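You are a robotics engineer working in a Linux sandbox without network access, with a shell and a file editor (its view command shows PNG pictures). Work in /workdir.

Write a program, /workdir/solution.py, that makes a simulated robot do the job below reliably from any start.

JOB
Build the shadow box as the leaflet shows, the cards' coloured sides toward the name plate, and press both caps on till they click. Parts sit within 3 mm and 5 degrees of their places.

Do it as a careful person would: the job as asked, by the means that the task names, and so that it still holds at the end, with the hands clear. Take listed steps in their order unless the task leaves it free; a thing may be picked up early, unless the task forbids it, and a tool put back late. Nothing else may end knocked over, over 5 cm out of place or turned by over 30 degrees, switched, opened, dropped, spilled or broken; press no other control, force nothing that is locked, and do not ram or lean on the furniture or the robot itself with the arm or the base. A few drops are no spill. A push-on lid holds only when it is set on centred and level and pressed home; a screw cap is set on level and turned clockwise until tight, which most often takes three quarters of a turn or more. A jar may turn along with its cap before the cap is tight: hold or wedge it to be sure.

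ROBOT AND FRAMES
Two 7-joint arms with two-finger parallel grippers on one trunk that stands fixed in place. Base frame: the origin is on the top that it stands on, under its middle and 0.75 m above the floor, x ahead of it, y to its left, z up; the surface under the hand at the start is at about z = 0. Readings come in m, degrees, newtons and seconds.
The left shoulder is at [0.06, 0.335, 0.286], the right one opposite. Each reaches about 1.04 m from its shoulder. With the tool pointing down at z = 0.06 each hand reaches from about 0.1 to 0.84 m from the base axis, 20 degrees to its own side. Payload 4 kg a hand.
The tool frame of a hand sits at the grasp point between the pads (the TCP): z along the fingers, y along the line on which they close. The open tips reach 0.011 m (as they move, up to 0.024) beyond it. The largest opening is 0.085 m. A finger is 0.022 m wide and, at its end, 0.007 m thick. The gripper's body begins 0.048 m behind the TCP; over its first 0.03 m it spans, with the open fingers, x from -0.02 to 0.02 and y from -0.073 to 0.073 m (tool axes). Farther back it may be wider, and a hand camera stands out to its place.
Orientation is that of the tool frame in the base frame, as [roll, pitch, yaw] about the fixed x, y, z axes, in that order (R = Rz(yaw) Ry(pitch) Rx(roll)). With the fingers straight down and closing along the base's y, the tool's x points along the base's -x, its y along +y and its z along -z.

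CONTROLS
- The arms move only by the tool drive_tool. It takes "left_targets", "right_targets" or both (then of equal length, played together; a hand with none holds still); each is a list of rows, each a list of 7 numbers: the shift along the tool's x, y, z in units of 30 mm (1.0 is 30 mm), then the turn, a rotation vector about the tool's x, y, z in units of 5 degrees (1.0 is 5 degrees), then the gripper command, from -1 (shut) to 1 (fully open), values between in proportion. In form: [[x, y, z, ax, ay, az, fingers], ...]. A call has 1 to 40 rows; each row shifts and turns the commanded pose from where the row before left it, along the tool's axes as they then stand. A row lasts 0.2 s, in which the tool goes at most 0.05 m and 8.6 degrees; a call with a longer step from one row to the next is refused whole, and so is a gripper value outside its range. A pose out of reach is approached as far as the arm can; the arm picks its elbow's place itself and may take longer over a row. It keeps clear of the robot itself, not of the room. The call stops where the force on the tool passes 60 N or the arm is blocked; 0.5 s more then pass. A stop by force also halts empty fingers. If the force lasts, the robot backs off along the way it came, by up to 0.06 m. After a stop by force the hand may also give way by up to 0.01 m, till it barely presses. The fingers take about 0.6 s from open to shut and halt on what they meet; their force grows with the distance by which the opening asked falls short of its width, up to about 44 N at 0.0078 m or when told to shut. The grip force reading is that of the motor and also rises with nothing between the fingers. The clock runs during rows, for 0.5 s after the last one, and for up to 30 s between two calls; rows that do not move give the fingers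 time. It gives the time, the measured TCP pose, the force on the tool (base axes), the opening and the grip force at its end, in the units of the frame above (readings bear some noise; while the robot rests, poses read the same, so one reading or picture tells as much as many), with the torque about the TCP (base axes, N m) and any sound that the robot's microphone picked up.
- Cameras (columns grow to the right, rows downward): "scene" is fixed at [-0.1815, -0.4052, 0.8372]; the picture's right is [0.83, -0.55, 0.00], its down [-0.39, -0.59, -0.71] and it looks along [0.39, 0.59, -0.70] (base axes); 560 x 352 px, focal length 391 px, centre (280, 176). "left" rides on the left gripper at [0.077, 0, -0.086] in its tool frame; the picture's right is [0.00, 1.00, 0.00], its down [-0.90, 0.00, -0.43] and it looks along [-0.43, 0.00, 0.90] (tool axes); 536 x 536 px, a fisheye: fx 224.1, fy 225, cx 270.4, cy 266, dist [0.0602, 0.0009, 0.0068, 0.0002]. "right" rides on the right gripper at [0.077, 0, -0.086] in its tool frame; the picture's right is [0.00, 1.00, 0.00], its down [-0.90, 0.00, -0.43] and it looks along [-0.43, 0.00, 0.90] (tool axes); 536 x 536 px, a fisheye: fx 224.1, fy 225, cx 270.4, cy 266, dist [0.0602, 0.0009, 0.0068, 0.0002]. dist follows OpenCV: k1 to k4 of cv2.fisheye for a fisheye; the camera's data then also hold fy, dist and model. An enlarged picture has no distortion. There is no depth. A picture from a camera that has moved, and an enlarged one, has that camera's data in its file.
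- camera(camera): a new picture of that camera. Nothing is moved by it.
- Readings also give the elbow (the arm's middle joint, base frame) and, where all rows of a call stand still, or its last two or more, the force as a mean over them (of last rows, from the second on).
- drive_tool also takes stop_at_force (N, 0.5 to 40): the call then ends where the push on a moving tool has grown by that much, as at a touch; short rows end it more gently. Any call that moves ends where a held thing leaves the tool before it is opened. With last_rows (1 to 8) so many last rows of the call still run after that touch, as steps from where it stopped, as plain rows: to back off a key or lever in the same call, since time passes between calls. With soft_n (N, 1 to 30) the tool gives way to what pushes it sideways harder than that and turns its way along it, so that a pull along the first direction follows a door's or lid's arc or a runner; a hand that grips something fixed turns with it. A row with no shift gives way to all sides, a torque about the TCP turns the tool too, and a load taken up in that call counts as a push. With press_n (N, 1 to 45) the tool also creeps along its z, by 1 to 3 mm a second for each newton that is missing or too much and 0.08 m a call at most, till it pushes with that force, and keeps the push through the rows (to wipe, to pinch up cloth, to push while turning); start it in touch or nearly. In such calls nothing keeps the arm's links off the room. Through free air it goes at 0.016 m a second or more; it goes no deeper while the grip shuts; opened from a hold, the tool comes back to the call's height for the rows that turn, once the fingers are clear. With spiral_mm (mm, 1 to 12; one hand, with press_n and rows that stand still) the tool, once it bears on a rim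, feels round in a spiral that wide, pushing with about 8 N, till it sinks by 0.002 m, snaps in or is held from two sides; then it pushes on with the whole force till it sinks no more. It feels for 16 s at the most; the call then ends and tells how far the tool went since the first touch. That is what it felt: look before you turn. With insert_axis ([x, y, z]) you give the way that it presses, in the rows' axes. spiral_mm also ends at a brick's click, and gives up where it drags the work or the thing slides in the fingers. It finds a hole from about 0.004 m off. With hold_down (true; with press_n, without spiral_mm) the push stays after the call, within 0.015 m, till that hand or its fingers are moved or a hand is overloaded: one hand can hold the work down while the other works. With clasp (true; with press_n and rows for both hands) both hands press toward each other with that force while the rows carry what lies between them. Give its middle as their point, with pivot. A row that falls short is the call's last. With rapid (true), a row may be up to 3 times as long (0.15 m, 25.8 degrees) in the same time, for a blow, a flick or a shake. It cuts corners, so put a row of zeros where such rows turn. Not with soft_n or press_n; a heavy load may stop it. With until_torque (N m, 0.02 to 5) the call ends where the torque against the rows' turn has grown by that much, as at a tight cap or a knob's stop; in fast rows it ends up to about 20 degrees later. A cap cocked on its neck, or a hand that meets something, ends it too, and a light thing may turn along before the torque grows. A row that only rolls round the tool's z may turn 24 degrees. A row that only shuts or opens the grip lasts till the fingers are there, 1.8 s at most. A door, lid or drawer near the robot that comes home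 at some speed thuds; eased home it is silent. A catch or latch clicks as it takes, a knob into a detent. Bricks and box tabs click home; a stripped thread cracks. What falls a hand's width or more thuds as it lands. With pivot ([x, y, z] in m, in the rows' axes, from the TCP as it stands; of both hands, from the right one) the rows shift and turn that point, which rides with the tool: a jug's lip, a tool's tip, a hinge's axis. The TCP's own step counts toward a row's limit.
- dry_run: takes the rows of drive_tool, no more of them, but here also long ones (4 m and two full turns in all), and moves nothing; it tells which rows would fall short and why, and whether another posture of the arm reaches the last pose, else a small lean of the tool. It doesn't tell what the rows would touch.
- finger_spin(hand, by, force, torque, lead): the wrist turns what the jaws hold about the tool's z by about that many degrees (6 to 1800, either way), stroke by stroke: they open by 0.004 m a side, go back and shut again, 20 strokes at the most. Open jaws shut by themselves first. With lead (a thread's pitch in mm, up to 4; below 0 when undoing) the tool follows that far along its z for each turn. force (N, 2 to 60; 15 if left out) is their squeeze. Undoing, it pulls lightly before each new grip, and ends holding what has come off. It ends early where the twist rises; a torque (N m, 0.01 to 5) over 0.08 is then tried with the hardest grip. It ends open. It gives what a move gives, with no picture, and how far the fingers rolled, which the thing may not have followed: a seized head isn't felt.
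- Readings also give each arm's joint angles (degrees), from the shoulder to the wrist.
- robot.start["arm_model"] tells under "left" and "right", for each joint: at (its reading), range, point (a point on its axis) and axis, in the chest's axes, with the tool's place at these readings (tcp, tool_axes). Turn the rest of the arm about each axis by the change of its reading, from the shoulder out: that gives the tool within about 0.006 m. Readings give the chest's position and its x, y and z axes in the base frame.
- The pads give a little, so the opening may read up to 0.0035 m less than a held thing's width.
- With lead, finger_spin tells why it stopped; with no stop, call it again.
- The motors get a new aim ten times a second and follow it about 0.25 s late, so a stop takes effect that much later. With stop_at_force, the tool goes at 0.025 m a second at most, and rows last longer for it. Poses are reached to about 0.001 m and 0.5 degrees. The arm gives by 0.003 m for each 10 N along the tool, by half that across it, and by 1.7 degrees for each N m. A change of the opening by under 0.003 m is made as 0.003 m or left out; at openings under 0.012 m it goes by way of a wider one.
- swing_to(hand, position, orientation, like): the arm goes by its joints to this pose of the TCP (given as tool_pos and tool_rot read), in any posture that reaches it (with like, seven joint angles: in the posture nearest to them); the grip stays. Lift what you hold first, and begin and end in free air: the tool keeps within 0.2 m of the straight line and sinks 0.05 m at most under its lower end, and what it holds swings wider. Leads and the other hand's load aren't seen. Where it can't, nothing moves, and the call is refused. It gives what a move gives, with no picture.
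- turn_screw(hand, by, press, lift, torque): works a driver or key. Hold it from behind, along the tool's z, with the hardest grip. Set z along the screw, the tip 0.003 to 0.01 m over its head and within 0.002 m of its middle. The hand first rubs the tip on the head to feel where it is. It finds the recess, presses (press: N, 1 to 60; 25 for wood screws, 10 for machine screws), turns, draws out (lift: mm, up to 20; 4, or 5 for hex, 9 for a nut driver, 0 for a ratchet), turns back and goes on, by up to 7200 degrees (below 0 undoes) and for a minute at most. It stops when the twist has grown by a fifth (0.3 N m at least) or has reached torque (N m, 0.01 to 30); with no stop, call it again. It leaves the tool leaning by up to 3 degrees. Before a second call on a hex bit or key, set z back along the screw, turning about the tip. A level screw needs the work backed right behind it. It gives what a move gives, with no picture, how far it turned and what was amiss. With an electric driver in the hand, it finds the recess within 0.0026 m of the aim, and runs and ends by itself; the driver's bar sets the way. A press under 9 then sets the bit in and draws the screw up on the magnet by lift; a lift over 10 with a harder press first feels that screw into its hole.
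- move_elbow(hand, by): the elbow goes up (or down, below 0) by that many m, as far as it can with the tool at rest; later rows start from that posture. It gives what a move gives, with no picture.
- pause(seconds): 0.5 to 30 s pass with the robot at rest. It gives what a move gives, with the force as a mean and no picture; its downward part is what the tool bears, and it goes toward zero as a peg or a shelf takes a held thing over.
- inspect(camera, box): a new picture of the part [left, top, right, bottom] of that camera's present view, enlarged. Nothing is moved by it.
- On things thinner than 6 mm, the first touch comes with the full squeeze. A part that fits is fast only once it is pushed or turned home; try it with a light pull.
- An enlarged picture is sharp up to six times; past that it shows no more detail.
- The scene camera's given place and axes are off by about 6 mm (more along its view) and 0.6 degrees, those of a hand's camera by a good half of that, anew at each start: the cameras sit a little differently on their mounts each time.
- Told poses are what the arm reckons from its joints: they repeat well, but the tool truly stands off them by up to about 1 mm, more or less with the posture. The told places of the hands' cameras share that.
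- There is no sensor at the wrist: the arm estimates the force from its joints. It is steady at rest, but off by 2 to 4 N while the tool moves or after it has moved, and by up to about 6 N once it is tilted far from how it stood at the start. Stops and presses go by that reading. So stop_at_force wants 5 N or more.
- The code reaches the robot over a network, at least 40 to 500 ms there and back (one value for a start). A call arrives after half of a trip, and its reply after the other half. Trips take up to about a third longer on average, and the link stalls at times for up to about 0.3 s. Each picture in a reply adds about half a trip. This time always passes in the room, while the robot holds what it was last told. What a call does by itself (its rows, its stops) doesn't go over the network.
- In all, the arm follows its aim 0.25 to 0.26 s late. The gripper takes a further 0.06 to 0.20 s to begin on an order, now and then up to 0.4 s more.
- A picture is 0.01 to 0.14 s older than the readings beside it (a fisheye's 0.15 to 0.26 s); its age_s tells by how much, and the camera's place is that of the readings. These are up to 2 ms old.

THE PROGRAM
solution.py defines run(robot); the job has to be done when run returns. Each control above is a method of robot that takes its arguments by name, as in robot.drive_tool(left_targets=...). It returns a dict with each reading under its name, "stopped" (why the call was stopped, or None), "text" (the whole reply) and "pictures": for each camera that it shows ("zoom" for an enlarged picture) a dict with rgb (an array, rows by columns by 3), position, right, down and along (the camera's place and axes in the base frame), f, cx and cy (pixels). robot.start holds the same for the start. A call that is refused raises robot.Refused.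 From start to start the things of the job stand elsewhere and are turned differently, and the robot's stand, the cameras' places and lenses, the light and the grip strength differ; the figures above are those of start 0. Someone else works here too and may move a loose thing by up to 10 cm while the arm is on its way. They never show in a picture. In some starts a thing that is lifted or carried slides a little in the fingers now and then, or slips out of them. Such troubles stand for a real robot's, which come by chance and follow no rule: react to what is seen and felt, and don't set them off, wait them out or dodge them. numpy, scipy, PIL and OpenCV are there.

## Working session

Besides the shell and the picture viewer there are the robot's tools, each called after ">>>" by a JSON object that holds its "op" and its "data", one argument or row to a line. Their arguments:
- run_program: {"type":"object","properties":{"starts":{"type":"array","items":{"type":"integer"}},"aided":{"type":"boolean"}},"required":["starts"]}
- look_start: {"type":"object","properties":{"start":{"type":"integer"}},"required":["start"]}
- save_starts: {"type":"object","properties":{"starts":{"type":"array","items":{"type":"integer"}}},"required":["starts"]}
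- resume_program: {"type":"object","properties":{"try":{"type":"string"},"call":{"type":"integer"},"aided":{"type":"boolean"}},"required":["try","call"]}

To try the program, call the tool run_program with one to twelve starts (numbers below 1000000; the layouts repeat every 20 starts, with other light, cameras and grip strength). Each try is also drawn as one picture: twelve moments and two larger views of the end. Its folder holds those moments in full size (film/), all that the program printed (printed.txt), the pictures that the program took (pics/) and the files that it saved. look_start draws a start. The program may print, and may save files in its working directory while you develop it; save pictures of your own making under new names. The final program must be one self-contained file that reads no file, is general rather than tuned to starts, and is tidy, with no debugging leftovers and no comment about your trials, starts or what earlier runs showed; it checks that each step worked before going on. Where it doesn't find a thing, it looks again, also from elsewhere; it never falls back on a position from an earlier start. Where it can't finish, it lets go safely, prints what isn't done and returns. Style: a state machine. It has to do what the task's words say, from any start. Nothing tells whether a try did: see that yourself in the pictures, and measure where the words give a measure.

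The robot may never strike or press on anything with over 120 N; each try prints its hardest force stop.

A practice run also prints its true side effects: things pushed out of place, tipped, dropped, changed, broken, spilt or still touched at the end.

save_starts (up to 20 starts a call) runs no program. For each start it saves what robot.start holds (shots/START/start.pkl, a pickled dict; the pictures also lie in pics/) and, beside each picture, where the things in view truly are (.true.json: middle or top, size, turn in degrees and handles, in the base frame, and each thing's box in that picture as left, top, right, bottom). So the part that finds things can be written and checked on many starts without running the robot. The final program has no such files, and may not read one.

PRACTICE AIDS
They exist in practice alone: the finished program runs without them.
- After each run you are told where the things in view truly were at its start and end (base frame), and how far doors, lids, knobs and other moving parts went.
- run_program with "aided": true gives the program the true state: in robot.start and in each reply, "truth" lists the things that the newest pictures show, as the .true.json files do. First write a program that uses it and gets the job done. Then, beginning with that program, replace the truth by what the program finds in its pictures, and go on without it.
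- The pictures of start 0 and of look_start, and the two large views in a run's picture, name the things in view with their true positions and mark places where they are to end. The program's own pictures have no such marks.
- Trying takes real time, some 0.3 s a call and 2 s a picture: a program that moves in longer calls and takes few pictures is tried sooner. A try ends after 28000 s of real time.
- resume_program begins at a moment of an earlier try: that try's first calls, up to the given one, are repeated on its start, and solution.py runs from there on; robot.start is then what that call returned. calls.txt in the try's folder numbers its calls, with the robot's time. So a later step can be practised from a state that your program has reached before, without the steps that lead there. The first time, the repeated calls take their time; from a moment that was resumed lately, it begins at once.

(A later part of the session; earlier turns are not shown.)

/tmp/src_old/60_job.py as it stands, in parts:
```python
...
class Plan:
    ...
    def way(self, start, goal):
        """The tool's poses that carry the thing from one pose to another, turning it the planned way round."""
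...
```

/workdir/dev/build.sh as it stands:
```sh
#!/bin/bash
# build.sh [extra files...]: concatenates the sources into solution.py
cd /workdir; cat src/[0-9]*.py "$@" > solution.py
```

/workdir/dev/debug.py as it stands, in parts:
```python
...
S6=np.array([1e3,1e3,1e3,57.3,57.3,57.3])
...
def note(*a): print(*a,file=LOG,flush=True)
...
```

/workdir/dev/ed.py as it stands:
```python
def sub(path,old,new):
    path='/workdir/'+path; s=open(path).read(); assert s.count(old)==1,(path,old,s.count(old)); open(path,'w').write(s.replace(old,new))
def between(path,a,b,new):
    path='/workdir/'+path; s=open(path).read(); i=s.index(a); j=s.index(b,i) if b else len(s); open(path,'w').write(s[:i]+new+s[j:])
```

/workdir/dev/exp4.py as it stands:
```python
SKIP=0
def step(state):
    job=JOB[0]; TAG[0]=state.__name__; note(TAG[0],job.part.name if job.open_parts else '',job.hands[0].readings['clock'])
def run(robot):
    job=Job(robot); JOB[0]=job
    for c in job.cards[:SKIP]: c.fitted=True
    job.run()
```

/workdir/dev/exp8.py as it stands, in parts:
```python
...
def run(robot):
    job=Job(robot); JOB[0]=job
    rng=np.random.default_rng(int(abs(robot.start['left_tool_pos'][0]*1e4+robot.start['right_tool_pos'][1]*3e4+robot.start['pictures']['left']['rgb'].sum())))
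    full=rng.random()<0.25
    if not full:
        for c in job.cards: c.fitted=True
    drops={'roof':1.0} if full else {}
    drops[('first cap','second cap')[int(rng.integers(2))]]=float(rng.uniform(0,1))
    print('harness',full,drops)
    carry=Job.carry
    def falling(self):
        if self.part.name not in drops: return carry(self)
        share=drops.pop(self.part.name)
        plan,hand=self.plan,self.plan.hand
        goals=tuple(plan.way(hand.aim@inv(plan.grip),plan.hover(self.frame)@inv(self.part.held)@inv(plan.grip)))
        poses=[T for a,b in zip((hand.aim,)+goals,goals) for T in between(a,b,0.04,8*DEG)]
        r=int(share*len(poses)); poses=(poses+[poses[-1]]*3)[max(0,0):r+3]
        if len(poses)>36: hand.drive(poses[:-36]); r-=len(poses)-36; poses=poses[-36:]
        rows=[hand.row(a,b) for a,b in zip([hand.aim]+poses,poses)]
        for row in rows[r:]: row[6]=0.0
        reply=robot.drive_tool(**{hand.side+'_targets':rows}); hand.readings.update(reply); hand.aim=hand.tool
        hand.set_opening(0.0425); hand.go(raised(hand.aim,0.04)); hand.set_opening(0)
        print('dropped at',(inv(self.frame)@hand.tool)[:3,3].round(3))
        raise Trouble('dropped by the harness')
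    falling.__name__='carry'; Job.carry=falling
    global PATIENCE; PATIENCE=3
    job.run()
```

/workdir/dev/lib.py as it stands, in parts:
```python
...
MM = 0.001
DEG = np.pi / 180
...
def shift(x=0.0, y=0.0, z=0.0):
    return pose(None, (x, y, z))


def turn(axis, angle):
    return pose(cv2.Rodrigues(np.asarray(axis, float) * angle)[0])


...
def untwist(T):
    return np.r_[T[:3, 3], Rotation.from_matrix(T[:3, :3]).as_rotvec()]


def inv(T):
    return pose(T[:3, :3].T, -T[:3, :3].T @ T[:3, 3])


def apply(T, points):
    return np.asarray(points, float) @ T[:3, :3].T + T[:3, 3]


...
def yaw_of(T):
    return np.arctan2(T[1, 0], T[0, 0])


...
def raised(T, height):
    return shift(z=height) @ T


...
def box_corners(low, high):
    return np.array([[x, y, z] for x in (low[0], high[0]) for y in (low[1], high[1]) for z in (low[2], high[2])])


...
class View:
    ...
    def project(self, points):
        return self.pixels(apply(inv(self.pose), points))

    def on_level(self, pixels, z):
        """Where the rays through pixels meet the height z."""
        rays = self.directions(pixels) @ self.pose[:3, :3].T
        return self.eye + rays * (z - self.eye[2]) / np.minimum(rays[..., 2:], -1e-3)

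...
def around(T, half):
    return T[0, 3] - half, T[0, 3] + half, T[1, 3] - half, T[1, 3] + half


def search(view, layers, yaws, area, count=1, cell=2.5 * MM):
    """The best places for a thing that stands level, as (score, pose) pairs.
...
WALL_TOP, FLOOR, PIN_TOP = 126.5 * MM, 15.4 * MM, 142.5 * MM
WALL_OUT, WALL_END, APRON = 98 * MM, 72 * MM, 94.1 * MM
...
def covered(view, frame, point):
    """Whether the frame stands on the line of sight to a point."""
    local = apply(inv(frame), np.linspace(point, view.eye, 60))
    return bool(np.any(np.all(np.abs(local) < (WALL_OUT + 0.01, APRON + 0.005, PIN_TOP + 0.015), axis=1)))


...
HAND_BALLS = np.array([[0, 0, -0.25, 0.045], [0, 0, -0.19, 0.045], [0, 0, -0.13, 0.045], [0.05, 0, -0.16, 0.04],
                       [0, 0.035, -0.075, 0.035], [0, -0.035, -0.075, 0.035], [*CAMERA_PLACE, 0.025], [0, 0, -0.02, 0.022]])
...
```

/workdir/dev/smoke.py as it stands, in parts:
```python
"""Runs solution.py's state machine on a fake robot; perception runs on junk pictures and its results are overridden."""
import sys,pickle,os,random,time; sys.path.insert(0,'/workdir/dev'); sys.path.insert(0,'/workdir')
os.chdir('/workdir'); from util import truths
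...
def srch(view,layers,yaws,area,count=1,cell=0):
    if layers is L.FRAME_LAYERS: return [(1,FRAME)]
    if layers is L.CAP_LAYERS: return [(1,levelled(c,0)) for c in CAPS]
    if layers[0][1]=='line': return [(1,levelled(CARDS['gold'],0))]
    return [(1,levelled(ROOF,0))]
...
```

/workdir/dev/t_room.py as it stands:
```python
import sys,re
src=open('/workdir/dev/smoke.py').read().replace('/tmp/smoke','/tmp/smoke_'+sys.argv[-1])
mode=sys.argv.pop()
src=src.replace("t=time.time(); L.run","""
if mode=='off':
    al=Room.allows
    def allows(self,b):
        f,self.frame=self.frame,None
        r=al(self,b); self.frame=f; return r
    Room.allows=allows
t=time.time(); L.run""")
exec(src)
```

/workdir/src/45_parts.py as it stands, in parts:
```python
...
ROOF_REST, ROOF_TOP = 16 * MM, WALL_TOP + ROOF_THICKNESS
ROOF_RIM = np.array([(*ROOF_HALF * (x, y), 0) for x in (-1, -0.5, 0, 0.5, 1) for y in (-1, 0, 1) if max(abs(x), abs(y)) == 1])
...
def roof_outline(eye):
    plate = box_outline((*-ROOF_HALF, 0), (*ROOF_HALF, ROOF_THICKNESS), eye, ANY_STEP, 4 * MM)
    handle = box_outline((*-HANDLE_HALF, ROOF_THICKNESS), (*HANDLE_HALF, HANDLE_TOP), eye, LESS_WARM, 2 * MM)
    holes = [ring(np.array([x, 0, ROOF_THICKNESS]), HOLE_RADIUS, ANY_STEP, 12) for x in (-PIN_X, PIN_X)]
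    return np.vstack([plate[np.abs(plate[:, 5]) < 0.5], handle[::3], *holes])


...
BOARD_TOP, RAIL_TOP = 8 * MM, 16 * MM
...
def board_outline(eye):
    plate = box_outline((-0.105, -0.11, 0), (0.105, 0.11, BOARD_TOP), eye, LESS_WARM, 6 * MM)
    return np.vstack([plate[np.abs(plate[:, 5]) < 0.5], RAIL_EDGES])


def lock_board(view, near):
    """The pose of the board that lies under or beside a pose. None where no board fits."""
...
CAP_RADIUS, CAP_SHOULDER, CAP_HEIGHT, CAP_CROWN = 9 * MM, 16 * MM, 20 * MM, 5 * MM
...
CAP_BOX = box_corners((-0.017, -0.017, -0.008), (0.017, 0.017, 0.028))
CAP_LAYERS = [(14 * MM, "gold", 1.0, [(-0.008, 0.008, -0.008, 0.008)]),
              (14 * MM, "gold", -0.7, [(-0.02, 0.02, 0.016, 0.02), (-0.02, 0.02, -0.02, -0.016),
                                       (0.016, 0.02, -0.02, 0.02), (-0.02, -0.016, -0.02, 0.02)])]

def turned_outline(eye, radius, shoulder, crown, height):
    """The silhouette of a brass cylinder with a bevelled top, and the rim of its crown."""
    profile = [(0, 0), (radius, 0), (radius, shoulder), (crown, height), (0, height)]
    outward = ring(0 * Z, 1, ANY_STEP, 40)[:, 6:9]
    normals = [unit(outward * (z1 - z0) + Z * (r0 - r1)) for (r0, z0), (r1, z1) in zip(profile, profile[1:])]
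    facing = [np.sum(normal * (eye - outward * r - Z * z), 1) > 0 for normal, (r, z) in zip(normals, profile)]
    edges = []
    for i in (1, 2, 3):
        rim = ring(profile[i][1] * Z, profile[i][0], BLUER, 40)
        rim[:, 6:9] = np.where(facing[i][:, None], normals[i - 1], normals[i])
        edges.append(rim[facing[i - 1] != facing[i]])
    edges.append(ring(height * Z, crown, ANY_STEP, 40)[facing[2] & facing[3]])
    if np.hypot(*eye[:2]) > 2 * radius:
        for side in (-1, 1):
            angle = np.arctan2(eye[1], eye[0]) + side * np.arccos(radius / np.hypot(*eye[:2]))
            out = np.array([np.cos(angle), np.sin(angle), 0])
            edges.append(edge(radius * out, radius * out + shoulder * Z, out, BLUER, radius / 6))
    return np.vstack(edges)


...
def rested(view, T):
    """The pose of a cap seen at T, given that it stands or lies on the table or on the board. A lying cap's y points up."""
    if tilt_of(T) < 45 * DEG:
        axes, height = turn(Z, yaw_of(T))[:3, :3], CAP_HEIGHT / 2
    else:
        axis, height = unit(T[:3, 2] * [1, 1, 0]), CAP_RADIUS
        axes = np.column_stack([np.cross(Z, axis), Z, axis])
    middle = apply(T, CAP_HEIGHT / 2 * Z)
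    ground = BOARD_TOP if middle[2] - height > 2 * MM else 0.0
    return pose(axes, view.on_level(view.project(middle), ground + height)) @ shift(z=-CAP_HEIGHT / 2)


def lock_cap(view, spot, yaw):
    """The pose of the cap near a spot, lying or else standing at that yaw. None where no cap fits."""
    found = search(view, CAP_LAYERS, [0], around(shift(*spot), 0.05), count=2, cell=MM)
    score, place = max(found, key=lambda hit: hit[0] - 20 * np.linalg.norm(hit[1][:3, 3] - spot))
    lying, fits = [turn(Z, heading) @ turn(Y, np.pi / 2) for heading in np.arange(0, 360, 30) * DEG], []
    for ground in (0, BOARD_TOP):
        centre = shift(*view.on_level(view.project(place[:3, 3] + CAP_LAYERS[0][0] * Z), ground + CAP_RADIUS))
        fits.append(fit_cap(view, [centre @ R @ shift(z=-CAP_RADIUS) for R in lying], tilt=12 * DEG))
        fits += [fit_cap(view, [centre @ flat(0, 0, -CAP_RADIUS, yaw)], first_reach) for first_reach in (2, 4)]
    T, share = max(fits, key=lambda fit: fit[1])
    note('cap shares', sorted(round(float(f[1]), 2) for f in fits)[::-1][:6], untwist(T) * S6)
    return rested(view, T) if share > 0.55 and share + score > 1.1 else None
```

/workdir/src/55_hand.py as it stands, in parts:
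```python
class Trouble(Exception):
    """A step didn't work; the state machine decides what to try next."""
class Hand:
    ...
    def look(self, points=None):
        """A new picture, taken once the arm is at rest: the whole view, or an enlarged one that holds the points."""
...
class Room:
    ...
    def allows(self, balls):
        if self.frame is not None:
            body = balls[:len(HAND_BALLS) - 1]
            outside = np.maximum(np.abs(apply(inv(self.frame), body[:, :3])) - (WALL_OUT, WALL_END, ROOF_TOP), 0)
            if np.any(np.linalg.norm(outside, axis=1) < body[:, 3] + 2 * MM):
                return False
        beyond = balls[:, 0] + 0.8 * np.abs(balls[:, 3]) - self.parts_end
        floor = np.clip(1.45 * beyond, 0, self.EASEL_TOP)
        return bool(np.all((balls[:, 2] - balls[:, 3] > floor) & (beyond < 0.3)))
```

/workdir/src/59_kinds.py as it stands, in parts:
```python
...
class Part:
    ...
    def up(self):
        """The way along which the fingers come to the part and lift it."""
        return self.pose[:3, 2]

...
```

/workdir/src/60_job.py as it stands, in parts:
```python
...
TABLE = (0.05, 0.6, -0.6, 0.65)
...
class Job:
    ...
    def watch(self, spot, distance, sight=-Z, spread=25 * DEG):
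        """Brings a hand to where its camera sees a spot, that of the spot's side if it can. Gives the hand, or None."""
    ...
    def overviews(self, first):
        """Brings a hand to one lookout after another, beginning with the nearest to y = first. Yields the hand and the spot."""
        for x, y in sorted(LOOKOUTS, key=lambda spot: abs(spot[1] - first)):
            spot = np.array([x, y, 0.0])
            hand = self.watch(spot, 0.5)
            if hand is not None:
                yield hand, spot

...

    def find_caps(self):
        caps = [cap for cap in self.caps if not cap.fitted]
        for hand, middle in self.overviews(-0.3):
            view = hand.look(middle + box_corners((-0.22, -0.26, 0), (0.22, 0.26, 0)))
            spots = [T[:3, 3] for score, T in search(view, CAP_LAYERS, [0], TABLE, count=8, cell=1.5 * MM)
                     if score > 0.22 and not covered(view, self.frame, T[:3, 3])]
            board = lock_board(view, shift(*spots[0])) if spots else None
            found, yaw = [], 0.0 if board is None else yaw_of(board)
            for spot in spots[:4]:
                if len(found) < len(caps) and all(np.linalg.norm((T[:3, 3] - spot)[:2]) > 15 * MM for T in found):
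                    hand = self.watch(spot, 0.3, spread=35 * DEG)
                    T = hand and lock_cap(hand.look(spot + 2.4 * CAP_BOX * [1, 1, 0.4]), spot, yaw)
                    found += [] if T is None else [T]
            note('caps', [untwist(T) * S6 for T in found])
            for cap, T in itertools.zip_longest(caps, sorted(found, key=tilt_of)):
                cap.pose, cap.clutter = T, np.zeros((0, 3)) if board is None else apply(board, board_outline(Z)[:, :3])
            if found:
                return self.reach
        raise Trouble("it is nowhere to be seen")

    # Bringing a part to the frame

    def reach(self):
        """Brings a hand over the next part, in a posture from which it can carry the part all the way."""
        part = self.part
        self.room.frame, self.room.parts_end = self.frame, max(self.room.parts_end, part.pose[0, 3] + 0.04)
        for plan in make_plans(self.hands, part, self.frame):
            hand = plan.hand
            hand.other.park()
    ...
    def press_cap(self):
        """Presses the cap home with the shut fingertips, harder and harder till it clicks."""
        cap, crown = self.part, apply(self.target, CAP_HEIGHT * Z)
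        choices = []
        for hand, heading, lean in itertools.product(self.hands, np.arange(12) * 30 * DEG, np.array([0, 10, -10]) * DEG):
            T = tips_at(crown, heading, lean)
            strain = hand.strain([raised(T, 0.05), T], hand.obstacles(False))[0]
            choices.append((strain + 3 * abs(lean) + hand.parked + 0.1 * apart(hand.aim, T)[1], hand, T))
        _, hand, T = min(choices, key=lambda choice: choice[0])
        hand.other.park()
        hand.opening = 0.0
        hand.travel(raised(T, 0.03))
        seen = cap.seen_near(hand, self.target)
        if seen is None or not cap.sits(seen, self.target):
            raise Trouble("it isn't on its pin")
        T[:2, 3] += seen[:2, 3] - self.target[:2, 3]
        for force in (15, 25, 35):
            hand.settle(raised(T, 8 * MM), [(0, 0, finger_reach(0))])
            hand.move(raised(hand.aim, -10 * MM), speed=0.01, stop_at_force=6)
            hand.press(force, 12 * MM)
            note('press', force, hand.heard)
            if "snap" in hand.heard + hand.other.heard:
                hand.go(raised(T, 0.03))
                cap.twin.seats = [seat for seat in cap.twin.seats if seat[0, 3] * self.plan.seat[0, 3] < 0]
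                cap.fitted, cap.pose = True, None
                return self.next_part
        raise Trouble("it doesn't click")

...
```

```bash
cd /workdir; grep -v '^  File\|^    state\|^    raise\|^Traceback\|\^\^\^\|^    hand\.\|^    self\|^$\|   view' runs/029_start10/log.txt | awk '/^carry first cap/{f=1} f' | cut -c1-220 | head -50; grep -n -i "force\|stop" runs/029_start10/calls.txt | tail
```

```text
carry first cap 791.2
<run_path>.Trouble: dropped by the harness
look_again first cap 797.9
next_part first cap 801.4
find_caps first cap 801.4
    search (0.73, array([191., -84.]), 0) (0.42, array([ 212., -201.]), 0) (0.3, array([317., -15.]), 0) (0.26, array([204.5,   7.5]), 0) (0.23, array([318.5,   4.5]), 0) (0.2, array([57.5, 37.5]), 0) (0.19, array([587. 
    search (0.97, array([ 290., -255.]), 76)
board 0.8945783132530121 [ 287.6  -252.22   -1.45   -0.     -0.   -104.42]
    search (0.82, array([192., -83.]), 0) (0.08, array([182., -93.]), 0)
cap shares [0.97, 0.97, 0.88, 0.88, 0.38, 0.38] [ 192.46  -83.74    3.48    1.46   -2.93 -104.39]
    lock_cap [ 192.    -83.54    8.     -0.     -0.   -104.43]
    search (0.59, array([ 211., -201.]), 0) (0.13, array([ 254., -246.]), 0)
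cap shares [0.94, 0.94, 0.93, 0.93, 0.43, 0.43] [ 211.17 -201.17    8.92    0.15   -0.71 -104.42]
    lock_cap [ 211.09 -201.1     8.     -0.     -0.   -104.42]
caps [array([ 192.  ,  -83.54,    8.  ,   -0.  ,   -0.  , -104.43]), array([ 211.09, -201.1 ,    8.  ,   -0.  ,   -0.  , -104.42])]
reach first cap 826.3
    make_plans 4 [('left', array([ 1.43,  0.  , 28.27, -0.  , 20.  ,  0.  ]), 9, 0, 0.045, 0.0)]
    drive left {} stopped in row 7 (left hand): the force on the tool passed its limit at 60 N (the readings F [0.  1.5 5.2] gap 0.0273 err [-25.75  -0.15 -71.75  -0.31  -0.6   -0.02] 
refused
refused
refused
refused
<run_path>.Trouble: no hand can carry it to its place
look_again first cap 845.6
next_part first cap 845.6
find_caps first cap 845.6
    search (0.74, array([191., -84.]), 0) (0.43, array([ 212., -201.]), 0) (0.3, array([317., -15.]), 0) (0.26, array([203. ,   7.5]), 0) (0.23, array([317.,   3.]), 0) (0.2, array([57.5, 36. ]), 0) (0.19, array([ 338. ,
    search (0.99, array([ 287., -255.]), 76)
board 0.8795180722891566 [ 287.46 -252.15   -1.71   -0.     -0.   -104.35]
    search (0.82, array([191., -83.]), 0) (0.09, array([201., -93.]), 0)
cap shares [0.96, 0.96, 0.88, 0.88, 0.41, 0.4] [ 192.01  -83.84    3.55    1.43   -2.85 -104.32]
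    lock_cap [ 191.57  -83.64    8.     -0.     -0.   -104.36]
    search (0.6, array([ 211., -201.]), 0) (0.12, array([ 254., -246.]), 0)
cap shares [0.93, 0.93, 0.93, 0.93, 0.47, 0.42] [ 210.47 -201.17    6.88   -0.     -0.02 -104.35]
    lock_cap [ 210.47 -201.16    8.     -0.     -0.   -104.35]
caps [array([ 191.57,  -83.64,    8.  ,   -0.  ,   -0.  , -104.36]), array([ 210.47, -201.16,    8.  ,   -0.  ,   -0.  , -104.35])]
reach first cap 870.1
    make_plans 6 [('left', array([ 0.  ,  0.  , 25.92, -0.  ,  0.  ,  0.  ]), 9, 0, 0.045, 0.0)]
pick first cap 888.7
cap [-0.16  1.84 -0.14 -0.02 -0.13  0.  ] 0.83
    drive left {'stop_at_force': 8} None F [0.6 0.  2.9] gap 0.0267 err [-0.06  0.48 -0.46  0.2   0.1   0.02] 
gap 0.018
carry first cap 900.0
line_up first cap 902.1
pin [-0.17 -0.    0.    0.    0.    0.  ] 0.8805970149253731
cap [ 0.07 -0.55  0.19  0.08 -0.06  0.  ] 0.9420289855072463
set_cap first cap 906.3
    drive left {'stop_at_force': 7} None F [0.2 0.2 2.4] gap 0.018 err [ 0.15 -0.23 -0.14 -0.08 -0.32 -0.06] 
short 0.6914969806753068
let_go first cap 913.2
```

View /workdir/runs/029_start10/film.png

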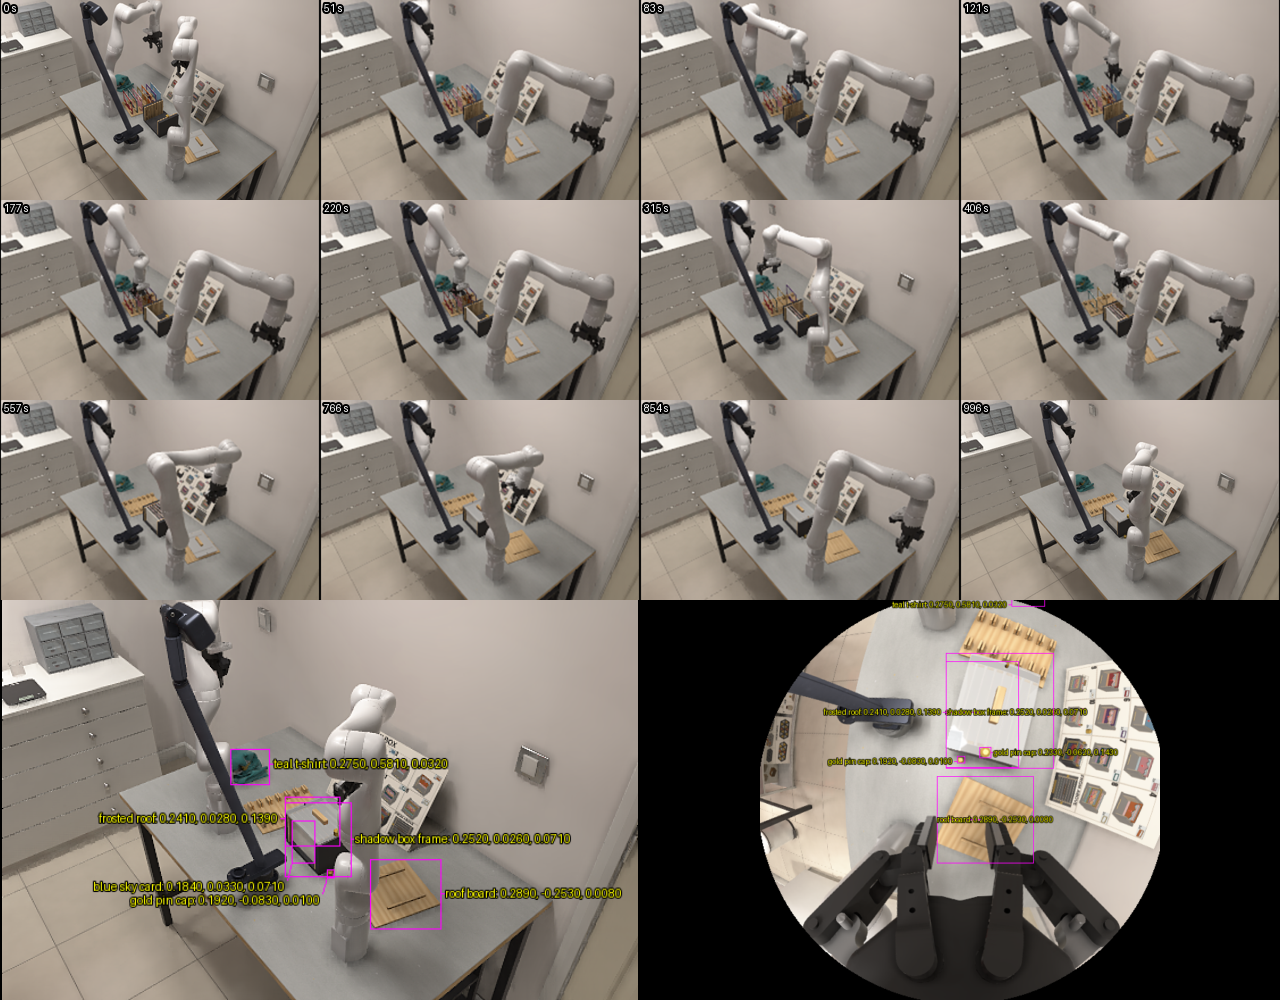

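```bash
cd /workdir; cat src/20_view.py src/40_parts.py; grep -n "def " src/10_geometry.py
```

```text
# ------------------------------------------------------------------ pictures

class View:
    """A picture and the camera that took it. For a hand's camera, `tool` and `gap` tell where the fingers are."""

    def __init__(self, picture, camera=None, tool=None, gap=0.0):
        rgb = np.asarray(picture["rgb"], np.float32)
        self.image = np.dstack([rgb, rgb.min(2)])
        axes = np.column_stack([picture["right"], picture["down"], picture["along"]])
        self.pose = pose(Rotation.from_matrix(axes).as_matrix(), picture["position"]) if camera is None else camera
        self.tool, self.gap = tool, gap
        self.focal = np.array([picture["f"], picture.get("fy", picture["f"])])
        self.centre = np.array([picture["cx"], picture["cy"]]) - 0.5
        self.dist = picture.get("dist")
        self.size = np.array(rgb.shape[1::-1])

    @property
    def eye(self):
        return self.pose[:3, 3]

    def pixels(self, local):
        """Pixels of points given in the camera's axes."""
        if self.dist is None:
            return self.centre + self.focal * local[..., :2] / np.maximum(local[..., 2:], 1e-4)
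        radius = np.linalg.norm(local[..., :2], axis=-1, keepdims=True) + 1e-12
        angle = np.arctan2(radius, local[..., 2:])
        bent = angle * (1 + sum(k * angle ** (2 * i + 2) for i, k in enumerate(self.dist)))
        return self.centre + self.focal * local[..., :2] * bent / radius

    def directions(self, pixels):
        """Rays through pixels, in the camera's axes."""
        plane = (np.asarray(pixels, float) - self.centre) / self.focal
        if self.dist is None:
            return unit(np.concatenate([plane, np.ones_like(plane[..., :1])], -1))
        bent = np.linalg.norm(plane, axis=-1, keepdims=True) + 1e-12
        angle = bent
        for _ in range(12):
            angle = (angle + bent / (1 + sum(k * angle ** (2 * i + 2) for i, k in enumerate(self.dist)))) / 2
        return np.concatenate([plane / bent * np.sin(angle), np.cos(angle)], -1)

    def project(self, points):
        return self.pixels(apply(inv(self.pose), points))

    def on_level(self, pixels, z):
        """Where the rays through pixels meet the height z."""
        rays = self.directions(pixels) @ self.pose[:3, :3].T
        return self.eye + rays * (z - self.eye[2]) / np.minimum(rays[..., 2:], -1e-3)

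    def inside(self, pixels, margin=1):
        return np.all((pixels >= margin) & (pixels <= self.size - 1 - margin), axis=-1)

    def sample(self, pixels, image=None):
        image = self.image if image is None else image
        where = [pixels[..., 1], pixels[..., 0]]
        if image.ndim == 2:
            return ndimage.map_coordinates(image, where, order=1, mode="nearest")
        return np.stack([self.sample(pixels, image[..., c]) for c in range(image.shape[2])], -1)

    def colours(self, points):
        return self.sample(self.project(points))[..., :3]

    def shows(self, points):
        """Which points lie within the picture and not behind the hand's own fingers."""
        local = apply(inv(self.pose), points)
        seen = self.inside(self.pixels(local), 3) & (unit(local)[..., 2] > (0.1 if self.dist is None else 0.45))
        if self.tool is not None:
            eye, points = apply(inv(self.tool), self.eye), apply(inv(self.tool), points)
            share = (eye[0] - 13 * MM) / np.maximum(eye[0] - points[..., 0], 1e-6)
            crossing = eye + (points - eye) * np.minimum(share, 10)[..., None]
            behind_tips = finger_reach(self.gap) + 3 * MM - crossing[..., 2]
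            sideways = np.abs(crossing[..., 1])
            beside = sideways > self.gap / 2 + 10 * MM + 0.8 * behind_tips
            through = 1.3 * sideways < self.gap / 2 + 0.15 * np.maximum(behind_tips - 40 * MM, 0)
            seen &= (share > 1) | (behind_tips < 0) | beside | (through & (behind_tips < 74 * MM))
        return seen

    def tones(self):
        """Maps of what the picture's pixels look like, measured against the table's grey."""
        rgb = cv2.GaussianBlur(self.image[..., :3], (0, 0), 0.7)
        brightness = rgb.mean(2)
        plain = (np.ptp(rgb, axis=2) < 0.3 * brightness) & (brightness > 70) & (rgb.max(2) < 250)
        grey = np.median(rgb[plain], 0) if plain.mean() > 0.02 else np.full(3, 170.0)
        red, green, blue = np.moveaxis(rgb / grey, 2, 0) + 0.02
        level = (red + green + blue) / 3
        yellowish = ramp(green / red, 0.62, 0.70) * ramp(green / red, 1.08, 1.0) * ramp(level, 0.2, 0.35)
        vivid = ramp(1 - np.minimum(np.minimum(red, green), blue) / np.maximum(np.maximum(red, green), blue), 0.14, 0.28)
        white = self.image[..., 3] / grey.mean()
        return {"dark": ramp(level, 0.75, 0.6) * (1 - vivid),
                "pale": ramp(level, 0.6, 0.75) * (1 - vivid),
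                "vivid": vivid * ramp(level, 0.1, 0.25),
                "wood": yellowish * ramp(blue / red, 0.86, 0.74),
                "gold": ramp(green / red, 0.62, 0.70) * ramp(green / red, 1.2, 1.1) * ramp(blue / green, 0.72, 0.54),
                "line": ramp(cv2.morphologyEx(white, cv2.MORPH_TOPHAT, np.ones((5, 5))), 0.05, 0.35)}


def ramp(value, zero, one):
    return np.clip((value - zero) / (one - zero), 0, 1)


def finger_reach(gap):
    """How far the fingertips stand beyond the TCP at an opening."""
    return 24 * MM - 13 * MM * (gap / 0.085) ** 2


def around(T, half):
    return T[0, 3] - half, T[0, 3] + half, T[1, 3] - half, T[1, 3] + half


def search(view, layers, yaws, area, count=1, cell=2.5 * MM):
    """The best places for a thing that stands level, as (score, pose) pairs.

    Each layer is (height, tone, weight, rectangles); a rectangle is (x0, x1, y0, y1) in the thing's axes. The score is
    the weighted mean of the tones over the rectangles.
    """
    tones = view.tones()
    xs, ys = np.arange(area[0], area[1], cell), np.arange(area[2], area[3], cell)
    grid = np.stack(np.meshgrid(xs, ys), -1)
    half = int(max(np.hypot(max(map(abs, r[:2])), max(map(abs, r[2:]))) for layer in layers for r in layer[3]) / cell) + 2
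    fine = (np.arange(3 * (2 * half + 1)) - 3 * half - 1) * cell / 3
    plans = []
    for z, tone, weight, rectangles in layers:
        points = np.dstack([grid, np.full(grid.shape[:2], z)])
        plan = np.where(view.shows(points), view.sample(view.project(points), tones[tone]), 0.25)
        stencil = sum(np.outer((fine >= y0) & (fine <= y1), (fine >= x0) & (fine <= x1)) for x0, x1, y0, y1 in rectangles)
        stencil = cv2.resize((stencil > 0).astype(np.float32), (2 * half + 1,) * 2, interpolation=cv2.INTER_AREA)
        plans.append((plan.astype(np.float32), stencil * weight / stencil.sum()))
    best, best_yaw = np.full(grid.shape[:2], -np.inf), np.zeros(grid.shape[:2])
    for yaw in yaws:
        spin = cv2.getRotationMatrix2D((half, half), -np.degrees(yaw), 1)
        score = sum(cv2.filter2D(plan, -1, cv2.warpAffine(stencil, spin, stencil.shape), borderType=cv2.BORDER_CONSTANT)
                    for plan, stencil in plans)
        best_yaw[score > best] = yaw
        best = np.maximum(best, score)
    found = []
    for _ in range(count):
        row, column = np.unravel_index(best.argmax(), best.shape)
        found.append((best[row, column], flat(xs[column], ys[row], 0, best_yaw[row, column])))
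        best[np.linalg.norm(grid - grid[row, column], axis=-1) < 14 * MM] = -np.inf
    return found


# ------------------------------------------------------------------ the frame
# Its axes: x across the walls, y from the name plate to the back, the origin on the table between the pins.

WALL_TOP, FLOOR, PIN_TOP = 126.5 * MM, 15.4 * MM, 142.5 * MM
WALL_OUT, WALL_END, APRON = 98 * MM, 72 * MM, 94.1 * MM
RIB_IN, RIB_OUT, RIB_HALF, RIB_END = 74.6 * MM, 80.8 * MM, 6.42 * MM, 70.85 * MM
SLOT_PITCH, PIN_X = 19 * MM, 89.5 * MM
RIB_SPANS = [(max(y - RIB_HALF, -RIB_END), min(y + RIB_HALF, RIB_END)) for y in (np.arange(8) - 3.5) * SLOT_PITCH]
RIB_SPANS[0], RIB_SPANS[-1] = (-RIB_END, RIB_SPANS[0][1]), (RIB_SPANS[-1][0], RIB_END)
FRAME_BOX = box_corners((-0.106, -0.082, 0.11), (0.106, 0.082, 0.14))
FRAME_LAYERS = [
    (WALL_TOP, "dark", 0.35, [(-0.096, -0.084, -0.07, 0.07), (0.084, 0.096, -0.07, 0.07)]),
    (WALL_TOP, "wood", 0.45, [(x - 0.003, x + 0.003, *span) for x in (-0.0777, 0.0777) for span in RIB_SPANS]),
    (WALL_TOP, "wood", -0.3, [(x - 0.003, x + 0.003, y - 0.002, y + 0.002)
                              for x in (-0.079, 0.079) for y in (np.arange(7) - 3) * SLOT_PITCH]),
    (FLOOR, "wood", 0.2, [(-0.042, 0.042, -0.09, -0.073)])]


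def frame_outline(eye):
    edges = []
    for side in (-1, 1):
        x = side * X
        if side * eye[0] < WALL_OUT:
            edges += [edge((side * WALL_OUT, end * 0.02, WALL_TOP), (side * WALL_OUT, end * 0.07, WALL_TOP), x, ANY_STEP, 5 * MM)
                      for end in (-1, 1)]
        edges += [edge((side * 0.083, end * WALL_END, WALL_TOP), (side * 0.097, end * WALL_END, WALL_TOP), end * Y, ANY_STEP)
                  for end in (-1, 1) if end * eye[1] < WALL_END]
        inner, outer = side * RIB_IN, side * RIB_OUT
        for near, far in RIB_SPANS:
            edges += [edge((outer, near, WALL_TOP), (outer, far, WALL_TOP), x, DARKER, 4 * MM, 2 * MM),
                      edge((inner, near, WALL_TOP), (inner, far, WALL_TOP), -x, DARKER, 8 * MM, 3 * MM),
                      edge((inner, near, WALL_TOP), (outer, near, WALL_TOP), -Y, DARKER, trim=2 * MM),
                      edge((inner, far, WALL_TOP), (outer, far, WALL_TOP), Y, DARKER, trim=2 * MM)]
        edges.append(ring(np.array([side * PIN_X, 0, PIN_TOP]), 2 * MM, DARKER, 8))
    return np.vstack(edges)


def covered(view, frame, point):
    """Whether the frame stands on the line of sight to a point."""
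    local = apply(inv(frame), np.linspace(point, view.eye, 60))
    return bool(np.any(np.all(np.abs(local) < (WALL_OUT + 0.01, APRON + 0.005, PIN_TOP + 0.015), axis=1)))


def slot_pose(index):
    """Where the middle of a card's top edge belongs; slot 0 is at the back."""
    return shift(y=(3 - index) * SLOT_PITCH, z=FLOOR + CARD_HEIGHT)


def lock_frame(view, guess, spins=(0,)):
    """The frame's pose with all six freedoms, from a guess that may be a rib's width off; None where no frame fits."""
    def fit(starts):
        return fit_outline(view, frame_outline, starts, [8 * MM] * 3 + [0.6 * DEG] * 2 + [3 * DEG], (5, 3, 1.5, 0.8, 0.5))

    T, share = fit([guess])
    if share < 0.88:
        yaws = yaw_of(guess) + np.add.outer(spins, np.arange(-12, 13, 2) * DEG).ravel()
        T, share = fit([guess] + [T for _, T in search(view, FRAME_LAYERS, yaws, around(guess, 0.16), 3, 2 * MM)])
    return T if share > 0.55 else None


def solve_mount(told, frame, tools, sightings):
    """The camera's pose on the tool and the frame's pose that agree best with the frame's poses as the camera saw them."""
    top = shift(z=WALL_TOP)

    def unpack(v):
        return told @ twist(v[:6]), frame @ flat(v[6], v[7], 0, v[8])

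    def misses(v):
        camera, placed = unpack(v)
        seen = [untwist(inv(placed @ top) @ tool @ camera @ sighting @ top) / np.repeat([0.5 * MM, 0.1 * DEG], 3)
                for tool, sighting in zip(tools, sightings)]
        return np.concatenate(seen + [v[:6] / np.repeat([4 * MM, 0.4 * DEG], 3)])

    return unpack(least_squares(misses, np.zeros(9), x_scale=MM).x)
17:def pose(rotation=None, position=(0, 0, 0)):
25:def shift(x=0.0, y=0.0, z=0.0):
29:def turn(axis, angle):
33:def twist(v):
38:def untwist(T):
42:def inv(T):
46:def apply(T, points):
50:def flat(x, y, z, yaw):
54:def yaw_of(T):
58:def tilt_of(T):
62:def levelled(T, z):
66:def raised(T, height):
70:def at_height(T, z):
74:def apart(A, B):
80:def between(start, goal, step, turn_step):
88:def wrap(angle):
92:def unit(v):
96:def box_corners(low, high):
```

```bash
cd /workdir; cat > /tmp/e.py <<'E'
import sys; sys.path.insert(0,'/workdir/dev')
from ed import *
P='src/45_parts.py'; J='src/60_job.py'; H='src/55_hand.py'
between(P,"CAP_LAYERS = [","def turned_outline",'''GLINT_HEIGHT = 14 * MM


def glints(view, area, ground, count, cell):
    """The spots at the height of the ground that look most like a cap, as (score, spot) pairs."""
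    layers = [(ground + GLINT_HEIGHT, "gold", 1.0, [(-0.008, 0.008, -0.008, 0.008)]),
              (ground + GLINT_HEIGHT, "gold", -0.7, [(-0.02, 0.02, 0.016, 0.02), (-0.02, 0.02, -0.02, -0.016),
                                                     (0.016, 0.02, -0.02, 0.02), (-0.02, -0.016, -0.02, 0.02)])]
    return [(score, T[:3, 3] + ground * Z) for score, T in search(view, layers, [0], area, count, cell)]


''')
sub(P,'''given that it stands or lies on the table or on the board. A lying cap's y points up."""''','''given that it rests on the table, the board or the roof. A lying cap's y points up."""''')
sub(P,'''    ground = BOARD_TOP if middle[2] - height > 2 * MM else 0.0
''','''    ground = ROOF_TOP if middle[2] > WALL_TOP / 2 else BOARD_TOP if middle[2] - height > 2 * MM else 0.0
''')
between(P,"    found = search(view, CAP_LAYERS","        fits.append(fit_cap",'''    found = glints(view, around(shift(*spot), 0.05), spot[2], 2, MM)
    score, place = max(found, key=lambda hit: hit[0] - 20 * np.linalg.norm(hit[1] - spot))
    lying, fits = [turn(Z, heading) @ turn(Y, np.pi / 2) for heading in np.arange(0, 360, 30) * DEG], []
    for ground in (ROOF_TOP,) if spot[2] == ROOF_TOP else (0, BOARD_TOP):
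        centre = shift(*view.on_level(view.project(place + GLINT_HEIGHT * Z), ground + CAP_RADIUS))
''')
between(J,"    def find_caps","    # Bringing a part",'''    def cap_guesses(self):
        """Yields spots that look like caps, from one lookout after another and last from over the roof.

        With them come the yaw of what they lie on, and the points of it that may be in the fingers' way.
        """
        for hand, middle in self.overviews(-0.3):
            view = hand.look(middle + box_corners((-0.22, -0.26, 0), (0.22, 0.26, 0)))
            spots = [spot for score, spot in glints(view, TABLE, 0.0, 8, 1.5 * MM)
                     if score > 0.22 and not covered(view, self.frame, spot)]
            board = lock_board(view, shift(*spots[0])) if spots else None
            if board is None:
                yield spots, 0.0, np.zeros((0, 3))
            else:
                yield spots, yaw_of(board), apply(board, board_outline(Z)[:, :3])
        roof = raised(self.frame, WALL_TOP)
        hand = self.watch(roof[:3, 3], 0.3)
        if hand is not None:
            found = glints(hand.look(apply(roof, ROOF_RIM * 1.2)), around(roof, 0.12), ROOF_TOP, 4, 1.5 * MM)
            yield [spot for score, spot in found if score > 0.22], yaw_of(roof), apply(roof, roof_outline(Z)[:, :3])

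    def find_caps(self):
        caps, fitted = [cap for cap in self.caps if not cap.fitted], [cap.pose for cap in self.caps if cap.fitted]
        for spots, yaw, clutter in self.cap_guesses():
            found = []
            for spot in spots[:4]:
                if len(found) < len(caps) and all(np.linalg.norm((T[:3, 3] - spot)[:2]) > 15 * MM for T in found + fitted):
                    hand = self.watch(spot, 0.3, spread=35 * DEG)
                    T = hand and lock_cap(hand.look(spot + 2.4 * CAP_BOX * [1, 1, 0.4]), spot, yaw)
                    found += [] if T is None else [T]
            note('caps', [untwist(T) * S6 for T in found])
            for cap, T in itertools.zip_longest(caps, sorted(found, key=tilt_of)):
                cap.pose, cap.clutter = T, clutter
            if found:
                return self.reach
        raise Trouble("it is nowhere to be seen")

''')
sub(J,"cap.fitted, cap.pose = True, None","cap.fitted, cap.pose = True, self.target")
between(H,"    def allows","        beyond =",'''    def touches_frame(self, balls):
        """Whether the hand comes too near to the frame. Its fingers may go into the frame, but not close beside it."""
        outside = np.maximum(np.abs(apply(inv(self.frame), balls[:, :3])) - (WALL_OUT, WALL_END, ROOF_TOP), 0)
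        *body, fingers = np.linalg.norm(outside, axis=1) - balls[:, 3]
        beside = outside[-1, :2].any() and not outside[-1, 2]
        return min(body) < 2 * MM or (beside and fingers < 15 * MM)

    def allows(self, balls):
        if self.frame is not None and self.touches_frame(balls[:len(HAND_BALLS)]):
            return False
''')
sub('dev/smoke.py',"if layers is L.CAP_LAYERS: return","if layers[0][1]=='gold': return")
E
python /tmp/e.py; grep -n CAP_LAYERS src/*.py dev/smoke.py; dev/build.sh dev/debug.py dev/exp4.py; cp /tmp/room_on.txt /tmp/room_before.txt
(for s in $(seq 0 2 19); do python dev/t_room.py $s 0 0 on 2>&1 | tail -1 >&2; echo "== $s"; grep -E "make_plans|refused" /tmp/smoke_on/log.txt; done > /tmp/room_a.txt) 2>/tmp/ea &
(for s in $(seq 1 2 19); do python dev/t_room.py $s 0 0 onb 2>&1 | tail -1 >&2; echo "== $s"; grep -E "make_plans|refused" /tmp/smoke_onb/log.txt; done > /tmp/room_b.txt) 2>/tmp/eb & wait
cat /tmp/ea /tmp/eb | cut -c1-8 | sort | uniq -c
python - <<'E'
def rd(*fs):
    d={}
    for f in fs:
        for blk in open(f).read().split('== ')[1:]:
            k,*r=blk.strip().split('\n'); d[int(k)]=r
    return d
a=rd('/tmp/room_before.txt'); b=rd('/tmp/room_a.txt','/tmp/room_b.txt')
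for k in a:
    if a[k]!=b[k]: print(k,[(x,y) for x,y in zip(a[k],b[k]) if x!=y],len(a[k]),len(b[k]))
E
```

```text
     20 smoke ok
```

```bash
cd /workdir; sed -i 's/full=rng.random()<0.25/full=False/; s/float(rng.uniform(0,1))/float(rng.uniform(0.8,1))/' dev/exp8.py; dev/build.sh dev/debug.py dev/exp4.py; for a in "12 0.1 0" "6 0.2 7"; do timeout 250 python dev/smoke.py $a 2>&1 | tail -2; done; dev/build.sh dev/debug.py dev/exp8.py;  timeout 250 python dev/smoke.py 8 2>&1 | tail -2; python dev/final.py --help 2>&1 | tail -3; dev/build.sh dev/debug.py dev/exp8.py
```

```text
The shadow box is built, and both caps have clicked.
smoke ok 16
Not fitted: orange card, red card, purple card, teal card, gold card, roof, first cap, second cap
smoke ok 14
The shadow box is built, and both caps have clicked.
smoke ok 7
    if len(l)>int(sys.argv[1]) if len(sys.argv)>1 else len(l)>130: print('long',i,len(l))
              ~~~^^^^^^^^^^^^^
ValueError: invalid literal for int() with base 10: '--help'
```

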